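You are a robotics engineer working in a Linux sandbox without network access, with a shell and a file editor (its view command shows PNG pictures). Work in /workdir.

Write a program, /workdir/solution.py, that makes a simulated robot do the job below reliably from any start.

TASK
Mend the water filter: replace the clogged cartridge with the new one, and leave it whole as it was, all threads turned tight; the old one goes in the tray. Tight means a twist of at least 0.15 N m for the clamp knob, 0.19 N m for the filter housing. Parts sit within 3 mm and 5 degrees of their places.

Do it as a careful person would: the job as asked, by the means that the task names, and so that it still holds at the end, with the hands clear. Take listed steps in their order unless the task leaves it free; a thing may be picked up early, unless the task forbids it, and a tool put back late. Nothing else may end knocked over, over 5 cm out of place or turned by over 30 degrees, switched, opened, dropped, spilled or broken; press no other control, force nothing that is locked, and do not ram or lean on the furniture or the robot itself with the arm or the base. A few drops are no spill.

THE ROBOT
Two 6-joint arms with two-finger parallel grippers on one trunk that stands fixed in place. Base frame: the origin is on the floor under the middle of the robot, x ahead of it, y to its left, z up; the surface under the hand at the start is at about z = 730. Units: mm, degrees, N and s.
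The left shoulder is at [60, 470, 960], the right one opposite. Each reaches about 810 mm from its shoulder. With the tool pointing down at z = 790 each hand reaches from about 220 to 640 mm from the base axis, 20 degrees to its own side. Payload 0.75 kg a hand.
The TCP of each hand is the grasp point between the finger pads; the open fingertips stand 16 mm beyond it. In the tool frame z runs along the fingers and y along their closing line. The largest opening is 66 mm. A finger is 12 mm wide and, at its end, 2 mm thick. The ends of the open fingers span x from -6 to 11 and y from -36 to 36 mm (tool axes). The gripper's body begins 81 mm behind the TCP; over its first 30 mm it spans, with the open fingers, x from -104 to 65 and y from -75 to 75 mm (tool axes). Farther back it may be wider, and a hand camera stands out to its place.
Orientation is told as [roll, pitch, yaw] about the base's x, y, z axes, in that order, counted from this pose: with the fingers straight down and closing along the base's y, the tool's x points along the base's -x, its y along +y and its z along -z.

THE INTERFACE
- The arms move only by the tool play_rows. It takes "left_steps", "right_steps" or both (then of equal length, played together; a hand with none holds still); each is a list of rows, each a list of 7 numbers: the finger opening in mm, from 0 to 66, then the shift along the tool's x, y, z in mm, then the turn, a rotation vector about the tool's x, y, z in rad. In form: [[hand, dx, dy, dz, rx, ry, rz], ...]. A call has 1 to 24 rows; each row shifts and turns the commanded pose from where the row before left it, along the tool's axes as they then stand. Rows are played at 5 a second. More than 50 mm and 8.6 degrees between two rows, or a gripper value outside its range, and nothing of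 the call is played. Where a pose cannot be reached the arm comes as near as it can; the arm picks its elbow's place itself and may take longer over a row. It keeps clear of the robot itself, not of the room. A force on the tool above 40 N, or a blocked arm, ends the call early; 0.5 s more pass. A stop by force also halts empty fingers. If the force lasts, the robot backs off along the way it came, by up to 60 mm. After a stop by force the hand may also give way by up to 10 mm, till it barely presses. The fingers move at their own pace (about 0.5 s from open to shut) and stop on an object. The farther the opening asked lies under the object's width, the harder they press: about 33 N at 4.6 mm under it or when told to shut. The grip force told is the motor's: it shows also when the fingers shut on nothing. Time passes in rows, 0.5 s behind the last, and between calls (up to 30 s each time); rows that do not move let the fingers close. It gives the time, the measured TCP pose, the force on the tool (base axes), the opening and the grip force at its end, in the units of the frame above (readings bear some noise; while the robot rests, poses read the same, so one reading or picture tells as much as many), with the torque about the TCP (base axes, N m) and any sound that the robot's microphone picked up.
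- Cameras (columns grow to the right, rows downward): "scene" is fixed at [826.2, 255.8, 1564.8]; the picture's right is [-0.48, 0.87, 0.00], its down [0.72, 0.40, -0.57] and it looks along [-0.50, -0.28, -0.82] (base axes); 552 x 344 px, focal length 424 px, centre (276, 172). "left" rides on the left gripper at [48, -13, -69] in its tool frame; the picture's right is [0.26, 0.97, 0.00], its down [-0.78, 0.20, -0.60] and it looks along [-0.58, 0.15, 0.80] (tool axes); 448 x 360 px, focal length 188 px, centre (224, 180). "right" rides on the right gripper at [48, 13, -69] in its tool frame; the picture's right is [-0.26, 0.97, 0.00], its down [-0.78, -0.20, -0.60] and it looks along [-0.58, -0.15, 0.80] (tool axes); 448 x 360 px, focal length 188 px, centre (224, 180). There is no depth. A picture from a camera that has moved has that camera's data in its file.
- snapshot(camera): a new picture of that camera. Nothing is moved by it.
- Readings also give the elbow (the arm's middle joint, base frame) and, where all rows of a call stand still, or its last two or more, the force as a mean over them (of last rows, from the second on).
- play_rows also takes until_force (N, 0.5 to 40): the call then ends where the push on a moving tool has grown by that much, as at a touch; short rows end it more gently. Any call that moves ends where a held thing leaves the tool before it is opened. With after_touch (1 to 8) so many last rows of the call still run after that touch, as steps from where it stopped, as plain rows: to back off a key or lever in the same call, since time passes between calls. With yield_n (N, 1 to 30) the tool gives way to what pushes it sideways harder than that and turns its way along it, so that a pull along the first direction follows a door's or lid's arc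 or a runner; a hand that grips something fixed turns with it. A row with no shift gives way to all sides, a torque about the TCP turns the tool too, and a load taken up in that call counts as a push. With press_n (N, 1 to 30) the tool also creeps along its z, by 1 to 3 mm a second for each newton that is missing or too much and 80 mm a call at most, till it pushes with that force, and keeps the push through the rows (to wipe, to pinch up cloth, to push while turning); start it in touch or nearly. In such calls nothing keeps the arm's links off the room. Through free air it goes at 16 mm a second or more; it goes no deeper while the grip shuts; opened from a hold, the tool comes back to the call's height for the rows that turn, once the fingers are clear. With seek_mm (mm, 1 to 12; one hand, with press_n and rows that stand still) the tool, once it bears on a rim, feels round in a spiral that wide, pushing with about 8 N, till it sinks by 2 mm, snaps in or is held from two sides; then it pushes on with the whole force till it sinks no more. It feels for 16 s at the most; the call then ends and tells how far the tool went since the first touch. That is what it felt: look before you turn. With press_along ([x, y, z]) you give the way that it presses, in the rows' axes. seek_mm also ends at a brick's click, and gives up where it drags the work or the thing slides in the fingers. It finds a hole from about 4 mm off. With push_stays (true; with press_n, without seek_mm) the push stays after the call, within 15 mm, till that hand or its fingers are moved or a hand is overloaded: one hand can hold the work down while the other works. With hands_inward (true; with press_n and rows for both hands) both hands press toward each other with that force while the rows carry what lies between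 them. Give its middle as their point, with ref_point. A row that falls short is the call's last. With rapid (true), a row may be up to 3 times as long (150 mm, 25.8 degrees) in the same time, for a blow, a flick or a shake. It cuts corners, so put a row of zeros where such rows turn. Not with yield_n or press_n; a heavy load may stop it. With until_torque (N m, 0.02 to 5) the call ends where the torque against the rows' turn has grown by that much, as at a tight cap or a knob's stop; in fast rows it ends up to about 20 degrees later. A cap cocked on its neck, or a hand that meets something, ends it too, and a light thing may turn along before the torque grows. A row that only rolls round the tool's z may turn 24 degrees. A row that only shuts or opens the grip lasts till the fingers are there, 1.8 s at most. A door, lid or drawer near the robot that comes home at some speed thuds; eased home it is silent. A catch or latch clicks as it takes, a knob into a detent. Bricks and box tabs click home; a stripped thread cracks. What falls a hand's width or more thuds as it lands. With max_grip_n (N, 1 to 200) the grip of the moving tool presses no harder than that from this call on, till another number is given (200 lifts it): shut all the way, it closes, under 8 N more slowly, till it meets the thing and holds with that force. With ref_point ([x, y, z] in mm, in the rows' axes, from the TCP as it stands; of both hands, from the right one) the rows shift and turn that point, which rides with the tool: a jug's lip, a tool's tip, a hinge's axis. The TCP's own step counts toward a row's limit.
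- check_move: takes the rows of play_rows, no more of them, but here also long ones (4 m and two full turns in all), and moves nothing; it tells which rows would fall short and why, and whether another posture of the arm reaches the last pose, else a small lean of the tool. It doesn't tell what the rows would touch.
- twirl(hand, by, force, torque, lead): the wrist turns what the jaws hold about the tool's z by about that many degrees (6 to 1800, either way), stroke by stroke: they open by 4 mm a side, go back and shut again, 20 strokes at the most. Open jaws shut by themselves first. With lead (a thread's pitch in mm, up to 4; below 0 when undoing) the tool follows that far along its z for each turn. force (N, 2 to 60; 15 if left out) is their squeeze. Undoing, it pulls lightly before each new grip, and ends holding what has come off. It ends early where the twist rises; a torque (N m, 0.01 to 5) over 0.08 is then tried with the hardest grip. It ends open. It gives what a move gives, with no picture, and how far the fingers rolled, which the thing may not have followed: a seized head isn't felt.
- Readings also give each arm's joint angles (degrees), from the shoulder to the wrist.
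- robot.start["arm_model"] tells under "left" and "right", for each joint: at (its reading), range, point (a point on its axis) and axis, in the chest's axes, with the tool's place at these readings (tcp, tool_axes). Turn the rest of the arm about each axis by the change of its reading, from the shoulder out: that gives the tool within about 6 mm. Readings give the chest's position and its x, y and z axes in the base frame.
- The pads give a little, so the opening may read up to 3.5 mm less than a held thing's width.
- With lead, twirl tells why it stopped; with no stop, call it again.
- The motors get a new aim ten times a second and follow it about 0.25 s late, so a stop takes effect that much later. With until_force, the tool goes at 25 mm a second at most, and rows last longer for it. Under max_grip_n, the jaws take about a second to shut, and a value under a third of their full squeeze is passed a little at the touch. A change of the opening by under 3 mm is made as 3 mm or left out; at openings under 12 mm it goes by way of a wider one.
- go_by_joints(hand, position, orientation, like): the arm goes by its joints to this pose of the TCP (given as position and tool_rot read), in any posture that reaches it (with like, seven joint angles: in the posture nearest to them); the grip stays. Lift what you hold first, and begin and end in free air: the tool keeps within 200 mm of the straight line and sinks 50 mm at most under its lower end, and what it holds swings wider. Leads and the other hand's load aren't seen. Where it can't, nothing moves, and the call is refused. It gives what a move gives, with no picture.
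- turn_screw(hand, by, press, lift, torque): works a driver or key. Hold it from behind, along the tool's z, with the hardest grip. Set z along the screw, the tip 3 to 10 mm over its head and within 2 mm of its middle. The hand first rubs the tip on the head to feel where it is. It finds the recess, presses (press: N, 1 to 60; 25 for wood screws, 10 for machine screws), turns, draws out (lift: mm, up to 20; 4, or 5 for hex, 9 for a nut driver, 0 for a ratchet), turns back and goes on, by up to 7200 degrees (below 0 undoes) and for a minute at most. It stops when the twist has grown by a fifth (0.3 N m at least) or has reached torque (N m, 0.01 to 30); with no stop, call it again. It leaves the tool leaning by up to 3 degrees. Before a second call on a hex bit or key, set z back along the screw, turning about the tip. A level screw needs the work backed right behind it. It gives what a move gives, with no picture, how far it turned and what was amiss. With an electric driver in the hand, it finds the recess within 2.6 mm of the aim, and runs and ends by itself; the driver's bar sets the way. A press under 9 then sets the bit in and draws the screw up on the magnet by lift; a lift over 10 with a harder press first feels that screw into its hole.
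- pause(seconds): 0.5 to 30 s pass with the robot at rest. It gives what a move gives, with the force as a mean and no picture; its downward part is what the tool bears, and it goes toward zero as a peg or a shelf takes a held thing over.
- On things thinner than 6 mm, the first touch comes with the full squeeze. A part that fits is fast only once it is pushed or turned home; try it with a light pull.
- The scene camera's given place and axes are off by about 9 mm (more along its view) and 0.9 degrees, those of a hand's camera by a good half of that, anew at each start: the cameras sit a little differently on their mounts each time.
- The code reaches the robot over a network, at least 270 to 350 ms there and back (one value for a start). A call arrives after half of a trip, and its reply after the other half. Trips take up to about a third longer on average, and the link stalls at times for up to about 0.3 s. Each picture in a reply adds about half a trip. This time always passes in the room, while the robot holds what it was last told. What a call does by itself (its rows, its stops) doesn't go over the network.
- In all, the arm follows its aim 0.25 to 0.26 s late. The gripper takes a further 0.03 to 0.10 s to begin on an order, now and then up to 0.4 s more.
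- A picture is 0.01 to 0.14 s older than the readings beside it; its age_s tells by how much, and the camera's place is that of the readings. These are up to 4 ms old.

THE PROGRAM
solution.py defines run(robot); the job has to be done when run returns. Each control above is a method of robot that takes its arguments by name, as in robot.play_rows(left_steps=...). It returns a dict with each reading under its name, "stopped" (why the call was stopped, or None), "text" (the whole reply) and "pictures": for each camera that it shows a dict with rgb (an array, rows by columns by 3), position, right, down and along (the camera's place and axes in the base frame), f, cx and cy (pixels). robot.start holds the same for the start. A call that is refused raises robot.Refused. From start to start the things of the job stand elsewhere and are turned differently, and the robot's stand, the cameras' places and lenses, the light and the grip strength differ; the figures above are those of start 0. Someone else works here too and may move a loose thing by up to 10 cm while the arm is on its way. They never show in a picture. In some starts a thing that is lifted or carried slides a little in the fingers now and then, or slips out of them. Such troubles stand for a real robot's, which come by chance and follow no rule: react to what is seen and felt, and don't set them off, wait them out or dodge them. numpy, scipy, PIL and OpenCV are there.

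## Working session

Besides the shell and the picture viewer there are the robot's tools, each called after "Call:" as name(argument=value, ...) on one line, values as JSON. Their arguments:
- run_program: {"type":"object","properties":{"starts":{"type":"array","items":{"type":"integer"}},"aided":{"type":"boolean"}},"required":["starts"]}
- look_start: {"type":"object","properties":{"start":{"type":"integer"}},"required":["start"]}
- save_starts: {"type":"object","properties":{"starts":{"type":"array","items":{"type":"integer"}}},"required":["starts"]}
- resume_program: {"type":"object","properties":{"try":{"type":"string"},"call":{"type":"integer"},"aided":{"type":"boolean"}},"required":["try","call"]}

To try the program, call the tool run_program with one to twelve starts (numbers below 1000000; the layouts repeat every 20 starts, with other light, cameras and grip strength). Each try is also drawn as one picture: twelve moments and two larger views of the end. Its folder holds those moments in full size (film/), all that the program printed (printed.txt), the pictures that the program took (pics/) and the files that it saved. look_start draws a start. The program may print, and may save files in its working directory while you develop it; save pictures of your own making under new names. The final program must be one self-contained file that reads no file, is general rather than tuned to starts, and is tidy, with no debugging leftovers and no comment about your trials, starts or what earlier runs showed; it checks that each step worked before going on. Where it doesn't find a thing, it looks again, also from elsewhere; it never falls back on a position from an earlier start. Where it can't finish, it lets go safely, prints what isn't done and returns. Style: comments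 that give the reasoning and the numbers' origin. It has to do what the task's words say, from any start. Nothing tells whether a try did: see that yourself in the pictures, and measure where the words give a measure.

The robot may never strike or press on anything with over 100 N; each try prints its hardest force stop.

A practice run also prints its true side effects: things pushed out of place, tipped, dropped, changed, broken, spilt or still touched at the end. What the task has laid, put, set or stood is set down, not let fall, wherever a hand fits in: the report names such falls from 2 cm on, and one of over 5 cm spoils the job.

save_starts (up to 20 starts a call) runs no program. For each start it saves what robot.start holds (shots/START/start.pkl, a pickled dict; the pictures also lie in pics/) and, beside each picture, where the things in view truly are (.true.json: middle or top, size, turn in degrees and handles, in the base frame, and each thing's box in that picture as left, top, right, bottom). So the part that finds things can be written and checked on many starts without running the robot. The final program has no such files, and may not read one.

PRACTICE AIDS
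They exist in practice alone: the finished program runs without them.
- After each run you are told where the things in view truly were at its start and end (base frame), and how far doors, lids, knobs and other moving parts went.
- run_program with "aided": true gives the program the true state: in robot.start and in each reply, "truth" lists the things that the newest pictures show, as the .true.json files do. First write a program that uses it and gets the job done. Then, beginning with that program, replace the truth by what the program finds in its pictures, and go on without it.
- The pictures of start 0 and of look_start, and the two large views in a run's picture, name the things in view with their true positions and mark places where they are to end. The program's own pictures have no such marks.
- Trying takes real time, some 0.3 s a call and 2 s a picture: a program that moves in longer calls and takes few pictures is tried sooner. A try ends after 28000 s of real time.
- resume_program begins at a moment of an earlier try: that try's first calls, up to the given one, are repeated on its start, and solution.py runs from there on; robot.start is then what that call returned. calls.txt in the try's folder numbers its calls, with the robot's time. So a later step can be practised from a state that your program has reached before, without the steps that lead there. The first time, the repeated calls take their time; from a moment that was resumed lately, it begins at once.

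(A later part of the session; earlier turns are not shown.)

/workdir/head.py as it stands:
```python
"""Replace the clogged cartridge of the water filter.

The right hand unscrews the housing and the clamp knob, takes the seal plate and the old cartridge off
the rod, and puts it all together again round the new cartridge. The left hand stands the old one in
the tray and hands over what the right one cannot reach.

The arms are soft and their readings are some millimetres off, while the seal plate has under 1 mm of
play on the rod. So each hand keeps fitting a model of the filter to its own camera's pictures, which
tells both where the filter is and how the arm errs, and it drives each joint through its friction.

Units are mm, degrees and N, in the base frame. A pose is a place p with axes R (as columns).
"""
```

```bash
cd /workdir; ls; cat final.sh; wc -l head.py core.py job.py
```

```text
__pycache__
an1.py
an10.py
an11.py
an12.py
an13.py
an14.py
an15.py
an16.py
an17.py
an18.py
an19.py
an2.py
an20.py
an21.py
an22.py
an23.py
an24.py
an25.py
an26.py
an27.py
an3.py
an30.py
an31.py
an4.py
an5.py
an6.py
an7.py
an8.py
an9.py
core.py
core_old.py
core_v2.py
dev.py
e1.py
e10.py
e11.py
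e2.py
e3.py
e4.py
e5.py
e6.py
e7.py
e8.py
e9.py
e_common.py
final.sh
head.py
job.py
job_v2.py
kin.py
lib0.py
mk.sh
mont.py
ov.py
pics
runs
sh.sh
shots
solution.py
start0
sum.sh
tmp
vis0.py
x.py
#!/bin/sh
cat head.py core.py job.py | grep -v '#dbg$' > solution.py && python3 -m py_compile solution.py && ! grep -n 'say(\|show(\|trace =\|dbg\|fitting ' solution.py | grep -v 'keeps fitting'; python3 -m pyflakes solution.py 2>/dev/null; wc -l solution.py; awk 'length>120' solution.py | wc -l
   12 head.py
  937 core.py
  711 job.py
 1660 total
```

```bash
cd /workdir; cat head.py core.py
```

```text
"""Replace the clogged cartridge of the water filter.

The right hand unscrews the housing and the clamp knob, takes the seal plate and the old cartridge off
the rod, and puts it all together again round the new cartridge. The left hand stands the old one in
the tray and hands over what the right one cannot reach.

The arms are soft and their readings are some millimetres off, while the seal plate has under 1 mm of
play on the rod. So each hand keeps fitting a model of the filter to its own camera's pictures, which
tells both where the filter is and how the arm errs, and it drives each joint through its friction.

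Units are mm, degrees and N, in the base frame. A pose is a place p with axes R (as columns).
"""
from dataclasses import dataclass, replace
from typing import Callable

import cv2
import numpy as np
from scipy.optimize import least_squares
from scipy.spatial.transform import Rotation

UP = np.array([0.0, 0.0, 1.0])
TABLE = 730.0
BASE_TOP = 762.0                            # of the filter's base
TIPS = 16.0                                 # the fingertips stand this far beyond the TCP


class Unable(Exception):
    """A step could not be done."""


class Lost(Unable):
    """A part has left the jaws."""

    def __init__(self, arm, part):
        super().__init__("the %s slipped out of the %s hand" % (part.name, arm.name))
        self.arm, self.part = arm, part


# ---------------------------------------------------------------- geometry

def turn(vector):
    """Rotation matrix of a rotation vector (rad)."""
    return cv2.Rodrigues(np.asarray(vector, float))[0]


def rotvec(matrix):
    return Rotation.from_matrix(matrix).as_rotvec()


def onto(a, b):
    """The least rotation that takes the direction a to b."""
    normal = np.cross(a, b)
    size = np.linalg.norm(normal)
    return turn(normal / max(size, 1e-12) * np.arctan2(size, a @ b))


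def about_z(degrees):
    return turn(UP * np.radians(degrees))


def tool_axes(rpy):
    """The tool's axes (columns) for a [roll, pitch, yaw] reading."""
    return Rotation.from_euler("xyz", rpy, degrees=True).as_matrix() @ np.diag([-1.0, 1.0, -1.0])


def leaning(yaw, lean):
    """Tool axes with a level closing line and the fingers leaning out toward `yaw`."""
    return tool_axes([0.0, -lean, yaw])


def heading(vector):
    return float(np.degrees(np.arctan2(vector[1], vector[0])))


def wrapped(degrees):
    return (degrees + 180) % 360 - 180


def resting(yaw, tilt):
    """The axes of a part that has been tipped over toward `yaw`."""
    return about_z(yaw) @ turn([0, np.radians(tilt), 0])


def yaw_of(axes):
    return heading(axes[:, 1]) - 90


def tilt_of(axes):
    return float(np.degrees(np.arccos(np.clip(axes[2, 2], -1, 1))))


def stands(axes):
    return tilt_of(axes) < 45


def at_height(point, z):
    return np.array([point[0], point[1], z], float)


def rings(profile, count=48):
    """Points on the rims (radius, height) of a body of revolution."""
    a = np.arange(count) * 2 * np.pi / count
    return np.vstack([np.c_[r * np.cos(a), r * np.sin(a), np.full(count, z)] for r, z in profile])


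def slab(x0, x1, y0, y1, z0, z1, corner, bevel=0.0):
    """Points on a box with rounded corners and rounded top edges."""
    points = []
    middles = [(x1 - corner, y1 - corner), (x0 + corner, y1 - corner),
               (x0 + corner, y0 + corner), (x1 - corner, y0 + corner)]
    for k, (x, y) in enumerate(middles):
        for a in np.radians(90 * k + np.array([0, 30, 60, 90])):
            for z, inset in [(z0, 0), (z1 - bevel, 0), (z1 - 0.3 * bevel, 0.3 * bevel), (z1, bevel)]:
                points.append([x + (corner - inset) * np.cos(a), y + (corner - inset) * np.sin(a), z])
    return np.array(points)


# ---------------------------------------------------------------- colours
# Each camera is balanced so that the table has the colour below. Warmth and greenness are then about:
# table 0.47, 0; white and grey 0, 0; blue -0.9, 0; knob -0.3, 0.6; tray 1.2, -0.4; clogged top 0.7, 0.12.

TABLE_COLOUR = np.array([156.0, 123.0, 94.0])


def tone(c):
    """Warmth (log red/blue), greenness and brightness: ratios, so that shade changes them little."""
    log = np.log(np.maximum(c, 0) + 8.0)
    return log[..., 0] - log[..., 2], log[..., 1] - (log[..., 0] + log[..., 2]) / 2, c.mean(-1)


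def blue(c):
    warm, greenness, light = tone(c)
    return (warm < -0.45) & (greenness < 0.3) & (light > 25)


def white(c):
    warm, greenness, light = tone(c)
    return (abs(warm) < 0.25) & (abs(greenness) < 0.12) & (light > 85)


def grey(c):
    warm, greenness, light = tone(c)
    return (abs(warm) < 0.25) & (abs(greenness) < 0.12) & (light > 55)


def green(c):
    return tone(c)[1] > 0.28


def red(c):
    warm, greenness, _ = tone(c)
    return (warm > 0.7) & (greenness < -0.2)


def amber(c):
    warm, greenness, light = tone(c)
    return (warm > 0.52) & ((greenness > 0.065) | (warm > 0.9)) & (greenness > -0.15) & (light > 60)


def wood(c):
    warm, _, light = tone(c)
    return (warm > 0.28) & (light > 45)


def finger(c):
    warm, greenness, light = tone(c)
    return (light < 70) & (warm > -0.45) & (warm < 0.5) & (greenness < 0.28)


def lit(c):
    return c.max(-1) > 85


def dim(c):
    return c.mean(-1) < 110


def other_than(colour):
    """Whatever may lie behind a thing of this colour. A finger in front of it gives no true edge."""
    return lambda c: ~colour(c) & ~finger(c)


# ---------------------------------------------------------------- pictures

CELL = 2.0
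CELLS = np.dstack(np.meshgrid(np.arange(160, 760, CELL), np.arange(-560, 560, CELL), indexing="ij"))
NEARBY = np.meshgrid(*[np.arange(-42, 43) * CELL] * 2, indexing="ij")


def share_round(mask, patch):
    """For each cell, the share of a patch round it (given on NEARBY) that the mask covers."""
    return cv2.filter2D(mask.astype(np.float32), -1, patch.astype(np.float32) / np.float32(patch.sum()))


def peaks(score, least, apart):
    """Up to four cells with the highest scores, the best first."""
    found = []
    while len(found) < 4 and score.max() > least:
        found.append(np.unravel_index(score.argmax(), score.shape))
        score = score * (np.linalg.norm(CELLS - CELLS[found[-1]], axis=2) > apart)
    return found


class View:
    """A picture and the pose (p, R) of the camera that took it."""

    def __init__(self, picture, balance=1.0):
        # All channels are cut off at the same level, so that an overexposed white stays white.
        self.rgb = (np.minimum((picture["rgb"] + 8.0) * balance, 263 * np.min(balance)) - 8).astype(np.float32)
        self.p = np.array(picture["position"], float)
        self.R = Rotation.from_matrix(np.array([picture[k] for k in ("right", "down", "along")]).T).as_matrix()
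        self.f = picture["f"]
        self.centre = np.array([picture["cx"], picture["cy"]]) - 0.5    # pixel middles are whole numbers

    def project(self, points):
        local = (np.asarray(points, float) - self.p) @ self.R
        return self.centre + self.f * local[..., :2] / np.maximum(local[..., 2:], 5.0)

    def colours(self, pixels):
        """Colours at a 2-D array of pixel places, and which of them lie in the picture."""
        u, v = pixels[..., 0].astype(np.float32), pixels[..., 1].astype(np.float32)
        rows, columns = self.rgb.shape[:2]
        inside = (u > 0) & (u < columns - 1) & (v > 0) & (v < rows - 1)
        return cv2.remap(self.rgb, u, v, cv2.INTER_LINEAR, borderMode=cv2.BORDER_REPLICATE), inside

    def level(self, z):
        """The picture laid onto the cells of the level plane at height z, and which cells are in it."""
        points = np.dstack([CELLS, np.full(CELLS.shape[:2], z)])
        c, inside = self.colours(self.project(points))
        return c, inside & ((points - self.p) @ self.R[:, 2] > 20)

    def edges(self, pixels, normals, reach, inner, outer):
        """Sub-pixel offsets along the normals to a step from the colour `inner` to `outer`."""
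        t = np.arange(-reach - 3, reach + 3.01, 0.5)
        c, seen = self.colours(pixels[:, None] + t[None, :, None] * normals[:, None])
        t = t[5:-5]
        allowed = inner(c[:, :-10]) & outer(c[:, 10:]) & seen[:, :-10] & seen[:, 10:]
        step = np.linalg.norm(c[:, 7:-3] - c[:, 3:-7], axis=2) * allowed
        best = np.argmax(step * (1 - 0.5 * abs(t) / (reach + 1)), axis=1)
        row = np.arange(len(pixels))
        # The share of the outer colour, summed over 5 px, places the edge whatever the blur.
        part = c[row[:, None], best[:, None] + np.arange(11)]
        low = part[:, :2].mean(1)
        rise = part[:, -2:].mean(1) - low
        share = ((part - low[:, None]) * rise[:, None]).sum(2) / np.maximum((rise * rise).sum(1), 1)[:, None]
        return t[best] + (5.5 - np.clip(share, 0, 1).sum(1)) / 2, step[row, best] > 8

    def outline(self, points, gap=2.5):
        """3-D samples on the silhouette of a convex body, `gap` px apart, and their outward normals."""
        uv = self.project(points)
        a = cv2.convexHull(uv.astype(np.float32), returnPoints=False)[:, 0]
        b = np.roll(a, -1)
        side = uv[b] - uv[a]
        length = np.maximum(np.linalg.norm(side, axis=1), 1e-9)
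        run = np.r_[0, np.cumsum(length)]
        t = np.linspace(0, run[-1], int(np.clip(run[-1] / gap, 8, 600)), endpoint=False)
        k = np.clip(np.searchsorted(run, t, "right") - 1, 0, len(a) - 1)
        share = (t - run[k]) / length[k]
        depth = np.maximum((points - self.p) @ self.R[:, 2], 5.0)
        share = share * depth[a[k]] / (share * depth[a[k]] + (1 - share) * depth[b[k]])
        samples = points[a[k]] + share[:, None] * (points[b[k]] - points[a[k]])
        return samples, np.c_[side[k, 1], -side[k, 0]] / length[k, None]

    def match(self, shapes, reach, p=np.zeros(3), R=np.eye(3)):
        """Silhouette samples of a thing at the pose (p, R), in its own frame, with their normals and edges."""
        found = []
        for points, inner, outer in shapes:
            samples, normals = self.outline(points @ R.T + p)
            pixels = self.project(samples)
            offset, ok = self.edges(pixels, normals, reach, inner, outer)
            found.append(np.c_[(samples - p) @ R, normals, pixels + offset[:, None] * normals][ok])
        return np.vstack(found)

    def misfit(self, matches, p=np.zeros(3), R=np.eye(3)):
        return ((self.project(matches[:, :3] @ R.T + p) - matches[:, 5:]) * matches[:, 3:5]).sum(1)


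def robust_fit(match, misfit, start, root_info, reaches):
    """Fit parameters to picture edges, searching ever closer round the outline.

    match(x, reach) pairs the model with edges and misfit(x, matches) gives their distances in px.
    root_info weighs the departure from `start`. Returns the parameters, their information
    matrix and the last distances.
    """
    x = np.array(start, float)
    for reach in reaches:
        matches = match(x, reach)
        scale = max(0.5, reach / 4)
        # Neighbouring samples share their errors, so each counts as if it were 1.5 px off.
        sigma = max(1.5, reach / 2)
        for _ in range(3):
            r = misfit(x, matches)
            weight = 1 / np.sqrt(1 + (r / scale) ** 2) / sigma
            jacobian = np.array([(misfit(x + d, matches) - r) / 0.01 for d in np.eye(len(x)) * 0.01]).T
            a = np.vstack([jacobian * weight[:, None], root_info])
            x = x - np.linalg.lstsq(a, np.r_[r * weight, root_info @ (x - start)], rcond=None)[0]
    return x, a.T @ a, misfit(x, matches)


# ---------------------------------------------------------------- the things
# All sizes are in mm and were measured from the hand cameras' pictures.

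@dataclass(eq=False)
class Part:
    """A round part. Its origin is the point where it is gripped when it stands, `hold` above its foot."""

    name: str
    colour: Callable
    pieces: list                # the rims (radius, height over the foot) of each of its convex pieces
    bores: tuple                # the radii of the holes in its top and in its foot
    hold: float
    width: float                # the jaws' opening on it there
    gape: float                 # and round it
    squeeze: float
    seat: float                 # the height of its foot in the filter
    sunk: float                 # a foot under this height is past the rim that could stop it
    rests: tuple                # the tilts at which it can come to rest
    waist: float                # when it has fallen over, it is gripped so far from its foot
    girth: float                # where it is so wide
    tipping: tuple              # the hand's leans before and after tipping it up, as far as the table allows
    behind: Callable = None     # the colours that its outline is seen against, if not all but its own
    pitch: float = 0.0
    thread: float = 0.0         # how far it rises till it is free
    tight: float = 0.0          # the twist (N m) to turn it to
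    nudge: float = 0.0          # by steps of so many degrees

    def __post_init__(self):
        self.height = self.pieces[-1][-1][1]
        self.extent, self.widest_at = max(rim for piece in self.pieces for rim in piece)
        self.long = self.height > 2 * self.extent
        behind = self.behind or other_than(self.colour)
        self.bodies = [(rings(piece) - UP * self.hold, self.colour, behind) for piece in self.pieces]
        self.points = np.vstack([points for points, _, _ in self.bodies])
        self.holes = [[(rings([(bore, z)]) - UP * self.hold, dim, self.colour)] if bore else []
                      for bore, z in zip(self.bores, (self.height, self.pieces[0][0][1]))]
        self.shapes = self.bodies + self.holes[0]

    def at(self, height, p, R):
        """The point on its axis so far from its foot."""
        return p + R[:, 2] * (height - self.hold)

    def middle(self, p, R):
        return self.at(self.height / 2, p, R)

    def reversed(self, p, R):
        """The same place taken up with top and foot changed over."""
        return 2 * self.middle(p, R) - p, R * [1, -1, -1]

    def over(self, R):
        """How far the TCP is over the origin when the fingertips are level with the part's highest point."""
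        return (self.points @ R[2]).max() + TIPS

    def under(self, R):
        """How far the origin is over the part's lowest point."""
        return -(self.points @ R[2]).min()

    def laid(self, spot, floor, R):
        """Its pose when it rests on this floor with these axes and its middle over `spot`."""
        return at_height(spot[:2] - self.middle(np.zeros(3), R)[:2], floor + self.under(R)), R

    def aim(self, p, R, tool):
        """Where the TCP is to grip it. A fallen part is taken nearer to the fingertips, to keep them off the table."""
        return p if stands(R) else self.at(self.waist, p, R) - 7 * tool[:, 2]

    def opening(self, R):
        return self.gape if stands(R) else np.clip(self.girth + 15, self.gape, 66)

    def standing(self, view, floor):
< truncated lines 369-659 >
...point - self.shoulder)[:2])

    def lean_for(self, point):
        """The least lean with which the hand reaches this point."""
        for lean in range(0, 41, 5):
            if self.distance(point) < self.span(point[2], lean):
                return lean
        raise Unable("the %s arm cannot reach %s" % (self.name, np.round(point)))

    def posture(self, p, R):
        """The joint angles for a pose, with the wrist bent the usual way and not wound up."""
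        q = self.joints_for(p, R, np.r_[self.q[:3], 0, 60, 0])
        return np.r_[q[:5], wrapped(q[5])]

    def reaches(self, p, R, gape):
        """Whether a pose is within reach, off the joints' stops and clear of the robot's own shelf."""
        if np.linalg.norm(p - HAND * R[:, 2] - self.shoulder) > STRETCH:
            return False
        try:
            q = self.posture(p, R)
        except Unable:
            return False
        p, R = self.forward(q)
        x, _, z = (self.bulk(gape) @ R.T + p).T
        return ((q > RANGE[0]) & (q < RANGE[1])).all() and not ((x < SHELF_FRONT) & (z < SHELF_TOP)).any()

    def bulk(self, gape):
        """Points on the hand and on what it holds, in the tool's axes."""
        fingers = [[x, side * (gape / 2 + y), z] for z, *xs, thickness in FINGER_SECTIONS
                   for x in xs for y in (0, thickness) for side in (-1, 1)]
        held = [self.part.points[::4] @ self.held[1].T + self.held[0]] if self.part else []
        return np.vstack([BODY, fingers, *held])

    def place(self):
        """Where the held part's origin is, or else the TCP."""
        p, R = self.pose()
        return p + R @ self.held[0] if self.part else p

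    def pose_for(self, point, axes):
        """The tool's pose, near these axes, that has the held part at `point` and at the tilt it is carried at."""
        if not self.part:
            return point, axes
        axis = axes @ self.held[1][:, 2]
        axes = onto(axis, resting(heading(axis), self.tilt)[:, 2]) @ axes
        return point - axes @ self.held[0], axes

    def held_tilt(self):
        """The held part's outward tilt when the hand does not lean; a lean takes as much off it."""
        x, _, z = self.held[1][:, 2]
        return np.degrees(np.arctan2(-x, -z))

    # ---- seeing

    def picture(self):
        """A picture of the hand's camera, placed where the camera is believed to be."""
        view = View(self.robot.snapshot(camera=self.name)["pictures"][self.name], self.balance)
        R = view.R @ self.given_mount[1].T
        self.q = self.inverse(view.p - R @ self.given_mount[0], R, self.q)
        self.place_camera(view)
        return view

    def place_camera(self, view, state=None):
        p, R = self.pose(state)
        view.p, view.R = p + R @ self.mount[0], R @ self.mount[1]

    def find_mount(self, views):
        """Find how the camera really sits on the hand, from the open fingers in its pictures."""
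        share = np.linspace(0, 1, 14)[:, None]
        half = np.vstack([a + share * (b - a) for a, b in FINGER_EDGES]) + [0, self.width / 2, 0]
        along = np.repeat(FINGER_EDGES[:, 1] - FINGER_EDGES[:, 0], len(share), axis=0) / 50
        samples = np.vstack([half, half * [1, -1, 1]])
        along = np.vstack([along, along * [-1, 1, -1]])

        def mount(x):
            return self.given_mount[0] + x[:3], turn(np.radians(x[3:])) @ self.given_mount[1]

        def match(x, reach):
            found = []
            for view in views:
                view.p, view.R = mount(x)
                pixels = view.project(samples)
                side = view.project(samples + along) - pixels
                normals = np.c_[-side[:, 1], side[:, 0]] / np.linalg.norm(side, axis=1)[:, None]
                offset, ok = view.edges(pixels, normals, reach, finger, lit)
                found.append(np.c_[samples, normals, pixels + offset[:, None] * normals][ok])
            return np.vstack(found)

        def misfit(x, matches):
            views[0].p, views[0].R = mount(x)
            return views[0].misfit(matches)

        # The mount is told to be off by some 5 mm and half a degree.
        x, _, r = robust_fit(match, misfit, np.zeros(6), np.diag([1 / 15] * 3 + [1.0] * 3), (30, 20, 10, 5, 3, 2))
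        self.mount = mount(x)
        return (abs(r) < 0.7).sum() / len(samples) / len(views)

    def sight(self, view, shapes, guess=None):
        """Fit the state to a picture of the filter, from where it was or from a fresh guess (x, y, yaw).

        Tells whether enough of its edges fit; if not, the state stays as it was.
        """
        # The errors change with the posture: by about 1 mm and 0.15 degrees over a move of 20 degrees.
        moved = min(1.5, 0.4 + abs(self.q - self.seen_at)[:5].max() / 20)
        doubt = self.doubt + np.diag(np.array([0.05, 0.05, 0.15, 0.15, 0.15, 1.0, 1.5, 1.5, 0.7]) * moved) ** 2
        start, reaches = self.state, (7, 4, 2, 2)
        if guess is not None:
            start, reaches = np.r_[self.state[:6], guess], (12, 12, 7, 4, 2, 2)
            doubt = doubt + np.diag([0] * 6 + [20, 20, 6]) ** 2

        def match(x, reach):
            self.place_camera(view, x)
            return view.match(shapes, reach, at_height(x[6:8], 0), about_z(x[8]))

        def misfit(x, matches):
            self.place_camera(view, x)
            return view.misfit(matches, at_height(x[6:8], 0), about_z(x[8]))

        x, info, _ = robust_fit(match, misfit, start, np.linalg.cholesky(np.linalg.inv(doubt)).T, reaches)
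        matches = match(x, 2)
        fits = abs(misfit(x, matches)) < 0.8
        # The base's long edges fit also when it is shifted along them; the round parts above it do not.
        found = fits.sum() >= max(70, 0.5 * len(fits)) and (fits & (matches[:, 2] > BASE_TOP + 1)).sum() >= 30
        self.fitting = int(fits.sum()), int((fits & (matches[:, 2] > 763)).sum()), len(fits)  #dbg
        if found:
            self.state, self.doubt, self.seen_at = x, np.linalg.inv(info), self.q
        self.place_camera(view)
        return found

    def check_hold(self, view):
        """See how the part sits in the jaws now: it may have slid down, as far as the fingertips reach."""
        p, R = self.pose()
        place, axes = p + R @ self.held[0], R @ self.held[1]
        most = 0.25
        for slide in np.arange(0, self.part.over(axes) - 4, 6):
            seen, turned, share, _ = self.part.fit(view, place - UP * slide, axes, 2.0, 1.0, (10, 6, 3, 2))
            say('   hold', self.part.name, slide, 'share %.2f' % share, np.round(R.T @ (seen - p), 2).tolist(), 'tilt', np.degrees(np.cross(turned[:, 2], axes[:, 2]) @ R)) if share > most or not slide else 0  #dbg
            if share > most:
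                self.held, most = (R.T @ (seen - p), R.T @ turned), share + 0.04

    # ---- moving

    def send(self, rows, **options):
        """Play rows and keep the command's track. Gives why the call stopped early, if it did."""
        for first in range(0, len(rows), 24):
            batch = [[self.opening] + rounded(row).tolist() for row in rows[first:first + 24]]
            self.take(self.robot.play_rows(**{self.name + "_steps": batch}, **options))
            for row in batch:
                p, R = self.command
                self.command = p + R @ row[1:4], R @ turn(row[4:])
            stopped = self.reply["stopped"] or ("short of its aim" if "out of reach" in self.reply["text"] else "")
            if stopped:
                self.command, self.tracked = self.forward(self.q), False
            if self.part and (self.width < self.gripped - 8 or "left the tool" in stopped):
                part, self.part = self.part, None
                raise Lost(self, part)
            if stopped:
                return stopped

    def retrack(self):
        """Make the robot's command what it is believed to be. This takes an absolute move, in free air."""
        p, R = self.forward(self.q + self.band.mean(0))
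        rpy = Rotation.from_matrix(R * [-1, 1, -1]).as_euler("xyz", degrees=True)
        try:
            self.take(self.robot.go_by_joints(hand=self.name, position=p.tolist(), orientation=rpy.tolist(),
                                              like=self.reply[self.name + "_joint angles"]))
        except self.robot.Refused:
            return
        self.command, self.tracked = (p, R), True

    def play(self, commands, **options):
        """Play joint commands, a row each, or several where one would pass a row's limits."""
        rows = []
        p, R = self.command
        for q in commands:
            p2, R2 = self.forward(q)
            count = int(max(np.linalg.norm(p2 - p) / 48, np.degrees(np.linalg.norm(rotvec(R.T @ R2))) / 8.4)) + 1
            for left in range(count, 0, -1):
                rows.append(rounded(np.r_[R.T @ (p2 - p), rotvec(R.T @ R2)] / left))
                p, R = p + R @ rows[-1][:3], R @ turn(rows[-1][3:])
        return self.send(rows, **options)

    def lead(self):
        """How far the command must lie from each joint: at the edge of its friction band, the way it is to go."""
        return self.band.mean(0) + self.way * (self.band[1] - self.band[0]) / 2

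    def learn(self, lack):
        """Shift the bands by what moving joints lack: their leading edges most, as a load shifts both."""
        self.band = self.band + 0.4 * lack * abs(self.way) * (0.65 + 0.35 * self.way * [[-1], [1]])

    def follow(self, poses, rest=1, way=0):
        """Go through true poses, a row each. Joints for which `way` is given are not turned back."""
        q, commands = self.q, []
        for p, R in poses:
            following = self.joints_for(p, R, q)
            change = following - q
            self.way = np.where(way, way, np.where(abs(change) > 0.02, np.sign(change), self.way))
            q = following
            commands.append(q + self.lead())
        stopped = self.play(commands + commands[-1:] * rest)
        if stopped:
            raise Unable("the %s arm was %s" % (self.name, stopped))
        return q

    def move(self, p, R=None, step=20.0):
        """Go straight to a true pose through free air, easing in and out, at `step` mm a row at most."""
        here, axes = self.pose()
        before, R = self.q, axes if R is None else R
        # The tool turns as it would if the joints went straight, so the wrist is never wound past its stops.
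        change = self.posture(p, R) - before
        count = int(1.5 * max(np.linalg.norm(p - here) / step, abs(change).max() / 7)) + 2
        t = np.arange(1, count + 1) / count
        poses = []
        for s in t * t * (3 - 2 * t):
            turned = self.forward(before + self.offsets() + change * s)[1]
            # Seen from above it is the wrist that goes straight, which keeps it within reach all the way.
            bulge = at_height(HAND * (turned - axes - (R - axes) * s)[:, 2], 0)
            poses.append((here + (p - here) * s + bulge, turned))
        aim = self.follow(poses)
        say('   move', np.round(p - here).tolist(), 'err', about_z(self.bearing(p)).T @ (self.pose()[0] - p), np.round(aim - self.q, 2).tolist(), self.way)  #dbg
        self.learn((aim - self.q) * ((self.q - before) * self.way > 1.0) * (abs(aim - self.q) < 1.5))

    def travel(self, p, R):
        """Go to a pose by way of a height at which the hand and what it holds clear the things."""
        here, axes = self.pose()
        hang = np.linalg.norm(self.part.at(0, *self.held)) if self.part else 0
        safe = self.clearance + max(hang, TIPS)
        if np.linalg.norm((p - here)[:2]) > 20 or np.linalg.norm(rotvec(R @ axes.T)) > 0.3:
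            if here[2] < safe - 4:
                self.move(at_height(here, safe), step=12)
            if not self.tracked:
                self.retrack()
            if p[2] < safe - 4:
                self.move(at_height(p, safe), R)
        self.move(p, R, step=15)

    def creep(self, point, axes, limit=TOUCH, step=3.0):
        """Take the held part, or else the TCP, straight up or down to `point`, `step` mm a call.

        What the joints lack after one step is made up in the next, which keeps the hand within about
        0.5 mm of its line. Tells whether it got there without a push or pull of `limit`.
        """
        height = self.place()[2]
        count = int(np.ceil(max(abs(point[2] - height) / step, 1)))
        up = 1 if point[2] > height else -1
        trace = []  #dbg
        for z in np.linspace(height, point[2], count + 1)[1:]:
            p, R = self.pose_for(at_height(point, z), axes)
            slope = self.joints_for(p + UP * up, R, self.q) - self.joints_for(p, R, self.q)
            before = self.q
            lack = self.follow([(p, R)], rest=0, way=np.sign(slope) * (abs(slope) > 0.01)) - self.q
            trace.append(np.round(np.r_[about_z(self.bearing(point)).T @ (self.place() - at_height(point, z)), self.force[2]], 1).tolist())  #dbg
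            if -up * self.force[2] > limit:
                say('   creep blocked at %.1f' % self.place()[2], trace[-5:], np.round(self.band, 2).tolist())  #dbg
                return False
            # A joint that stands still ahead of its aim tells nothing about its band.
            self.learn(np.clip(lack, -0.5, 0.5) * (np.maximum(lack * self.way, (self.q - before) * self.way - 0.05) > 0))
        say('   creep to %.1f' % self.place()[2], 'worst', abs(np.array(trace)).max(0), trace[-5:], np.round(self.band, 2).tolist())  #dbg
        return True

    def relax(self):
        """Put the command in the middle of the friction bands, where the arm neither pushes nor drifts."""
        self.way = np.zeros(6)
        self.play([self.q + self.lead()])

    def roll(self, degrees, rise=0.0, pace=20.0, **options):
        """Turn the wrist, counter-clockwise as seen from above, `pace` degrees a row at most."""
        count = int(np.ceil(abs(degrees) / pace))
        whole = np.array([0, 0, -rise, 0, 0, -np.radians(degrees)])
        rows = np.diff([rounded(whole * k / count) for k in range(count + 1)], axis=0)
        return self.send([*rows, np.zeros(6)], **options)

    def grip(self, opening, **options):
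        self.opening = float(opening)
        self.send([np.zeros(6)], **options)

    def grasp(self, part, place, axes=np.eye(3), squeeze=None):
        """Shut the jaws on a part that has this pose. Tells whether they hold it."""
        self.grip(0, max_grip_n=squeeze or part.squeeze)
        if abs(self.width - (part.width if stands(axes) else part.girth)) > 2.5:
            return False
        p, R = self.pose()
        self.gripped, self.tilt = self.width, tilt_of(axes)
        # The jaws centre and square the part along their closing line.
        axes = R.T @ axes
        axes = onto(axes[:, 2], axes[:, 2] * [1, 0, 1]) @ axes
        self.part, self.held = part, (R.T @ (place - p) * [1, 0, 1], axes)
        return True

    def release(self, gape):
        self.part, self.gape = None, gape
        self.grip(gape, max_grip_n=200)
```

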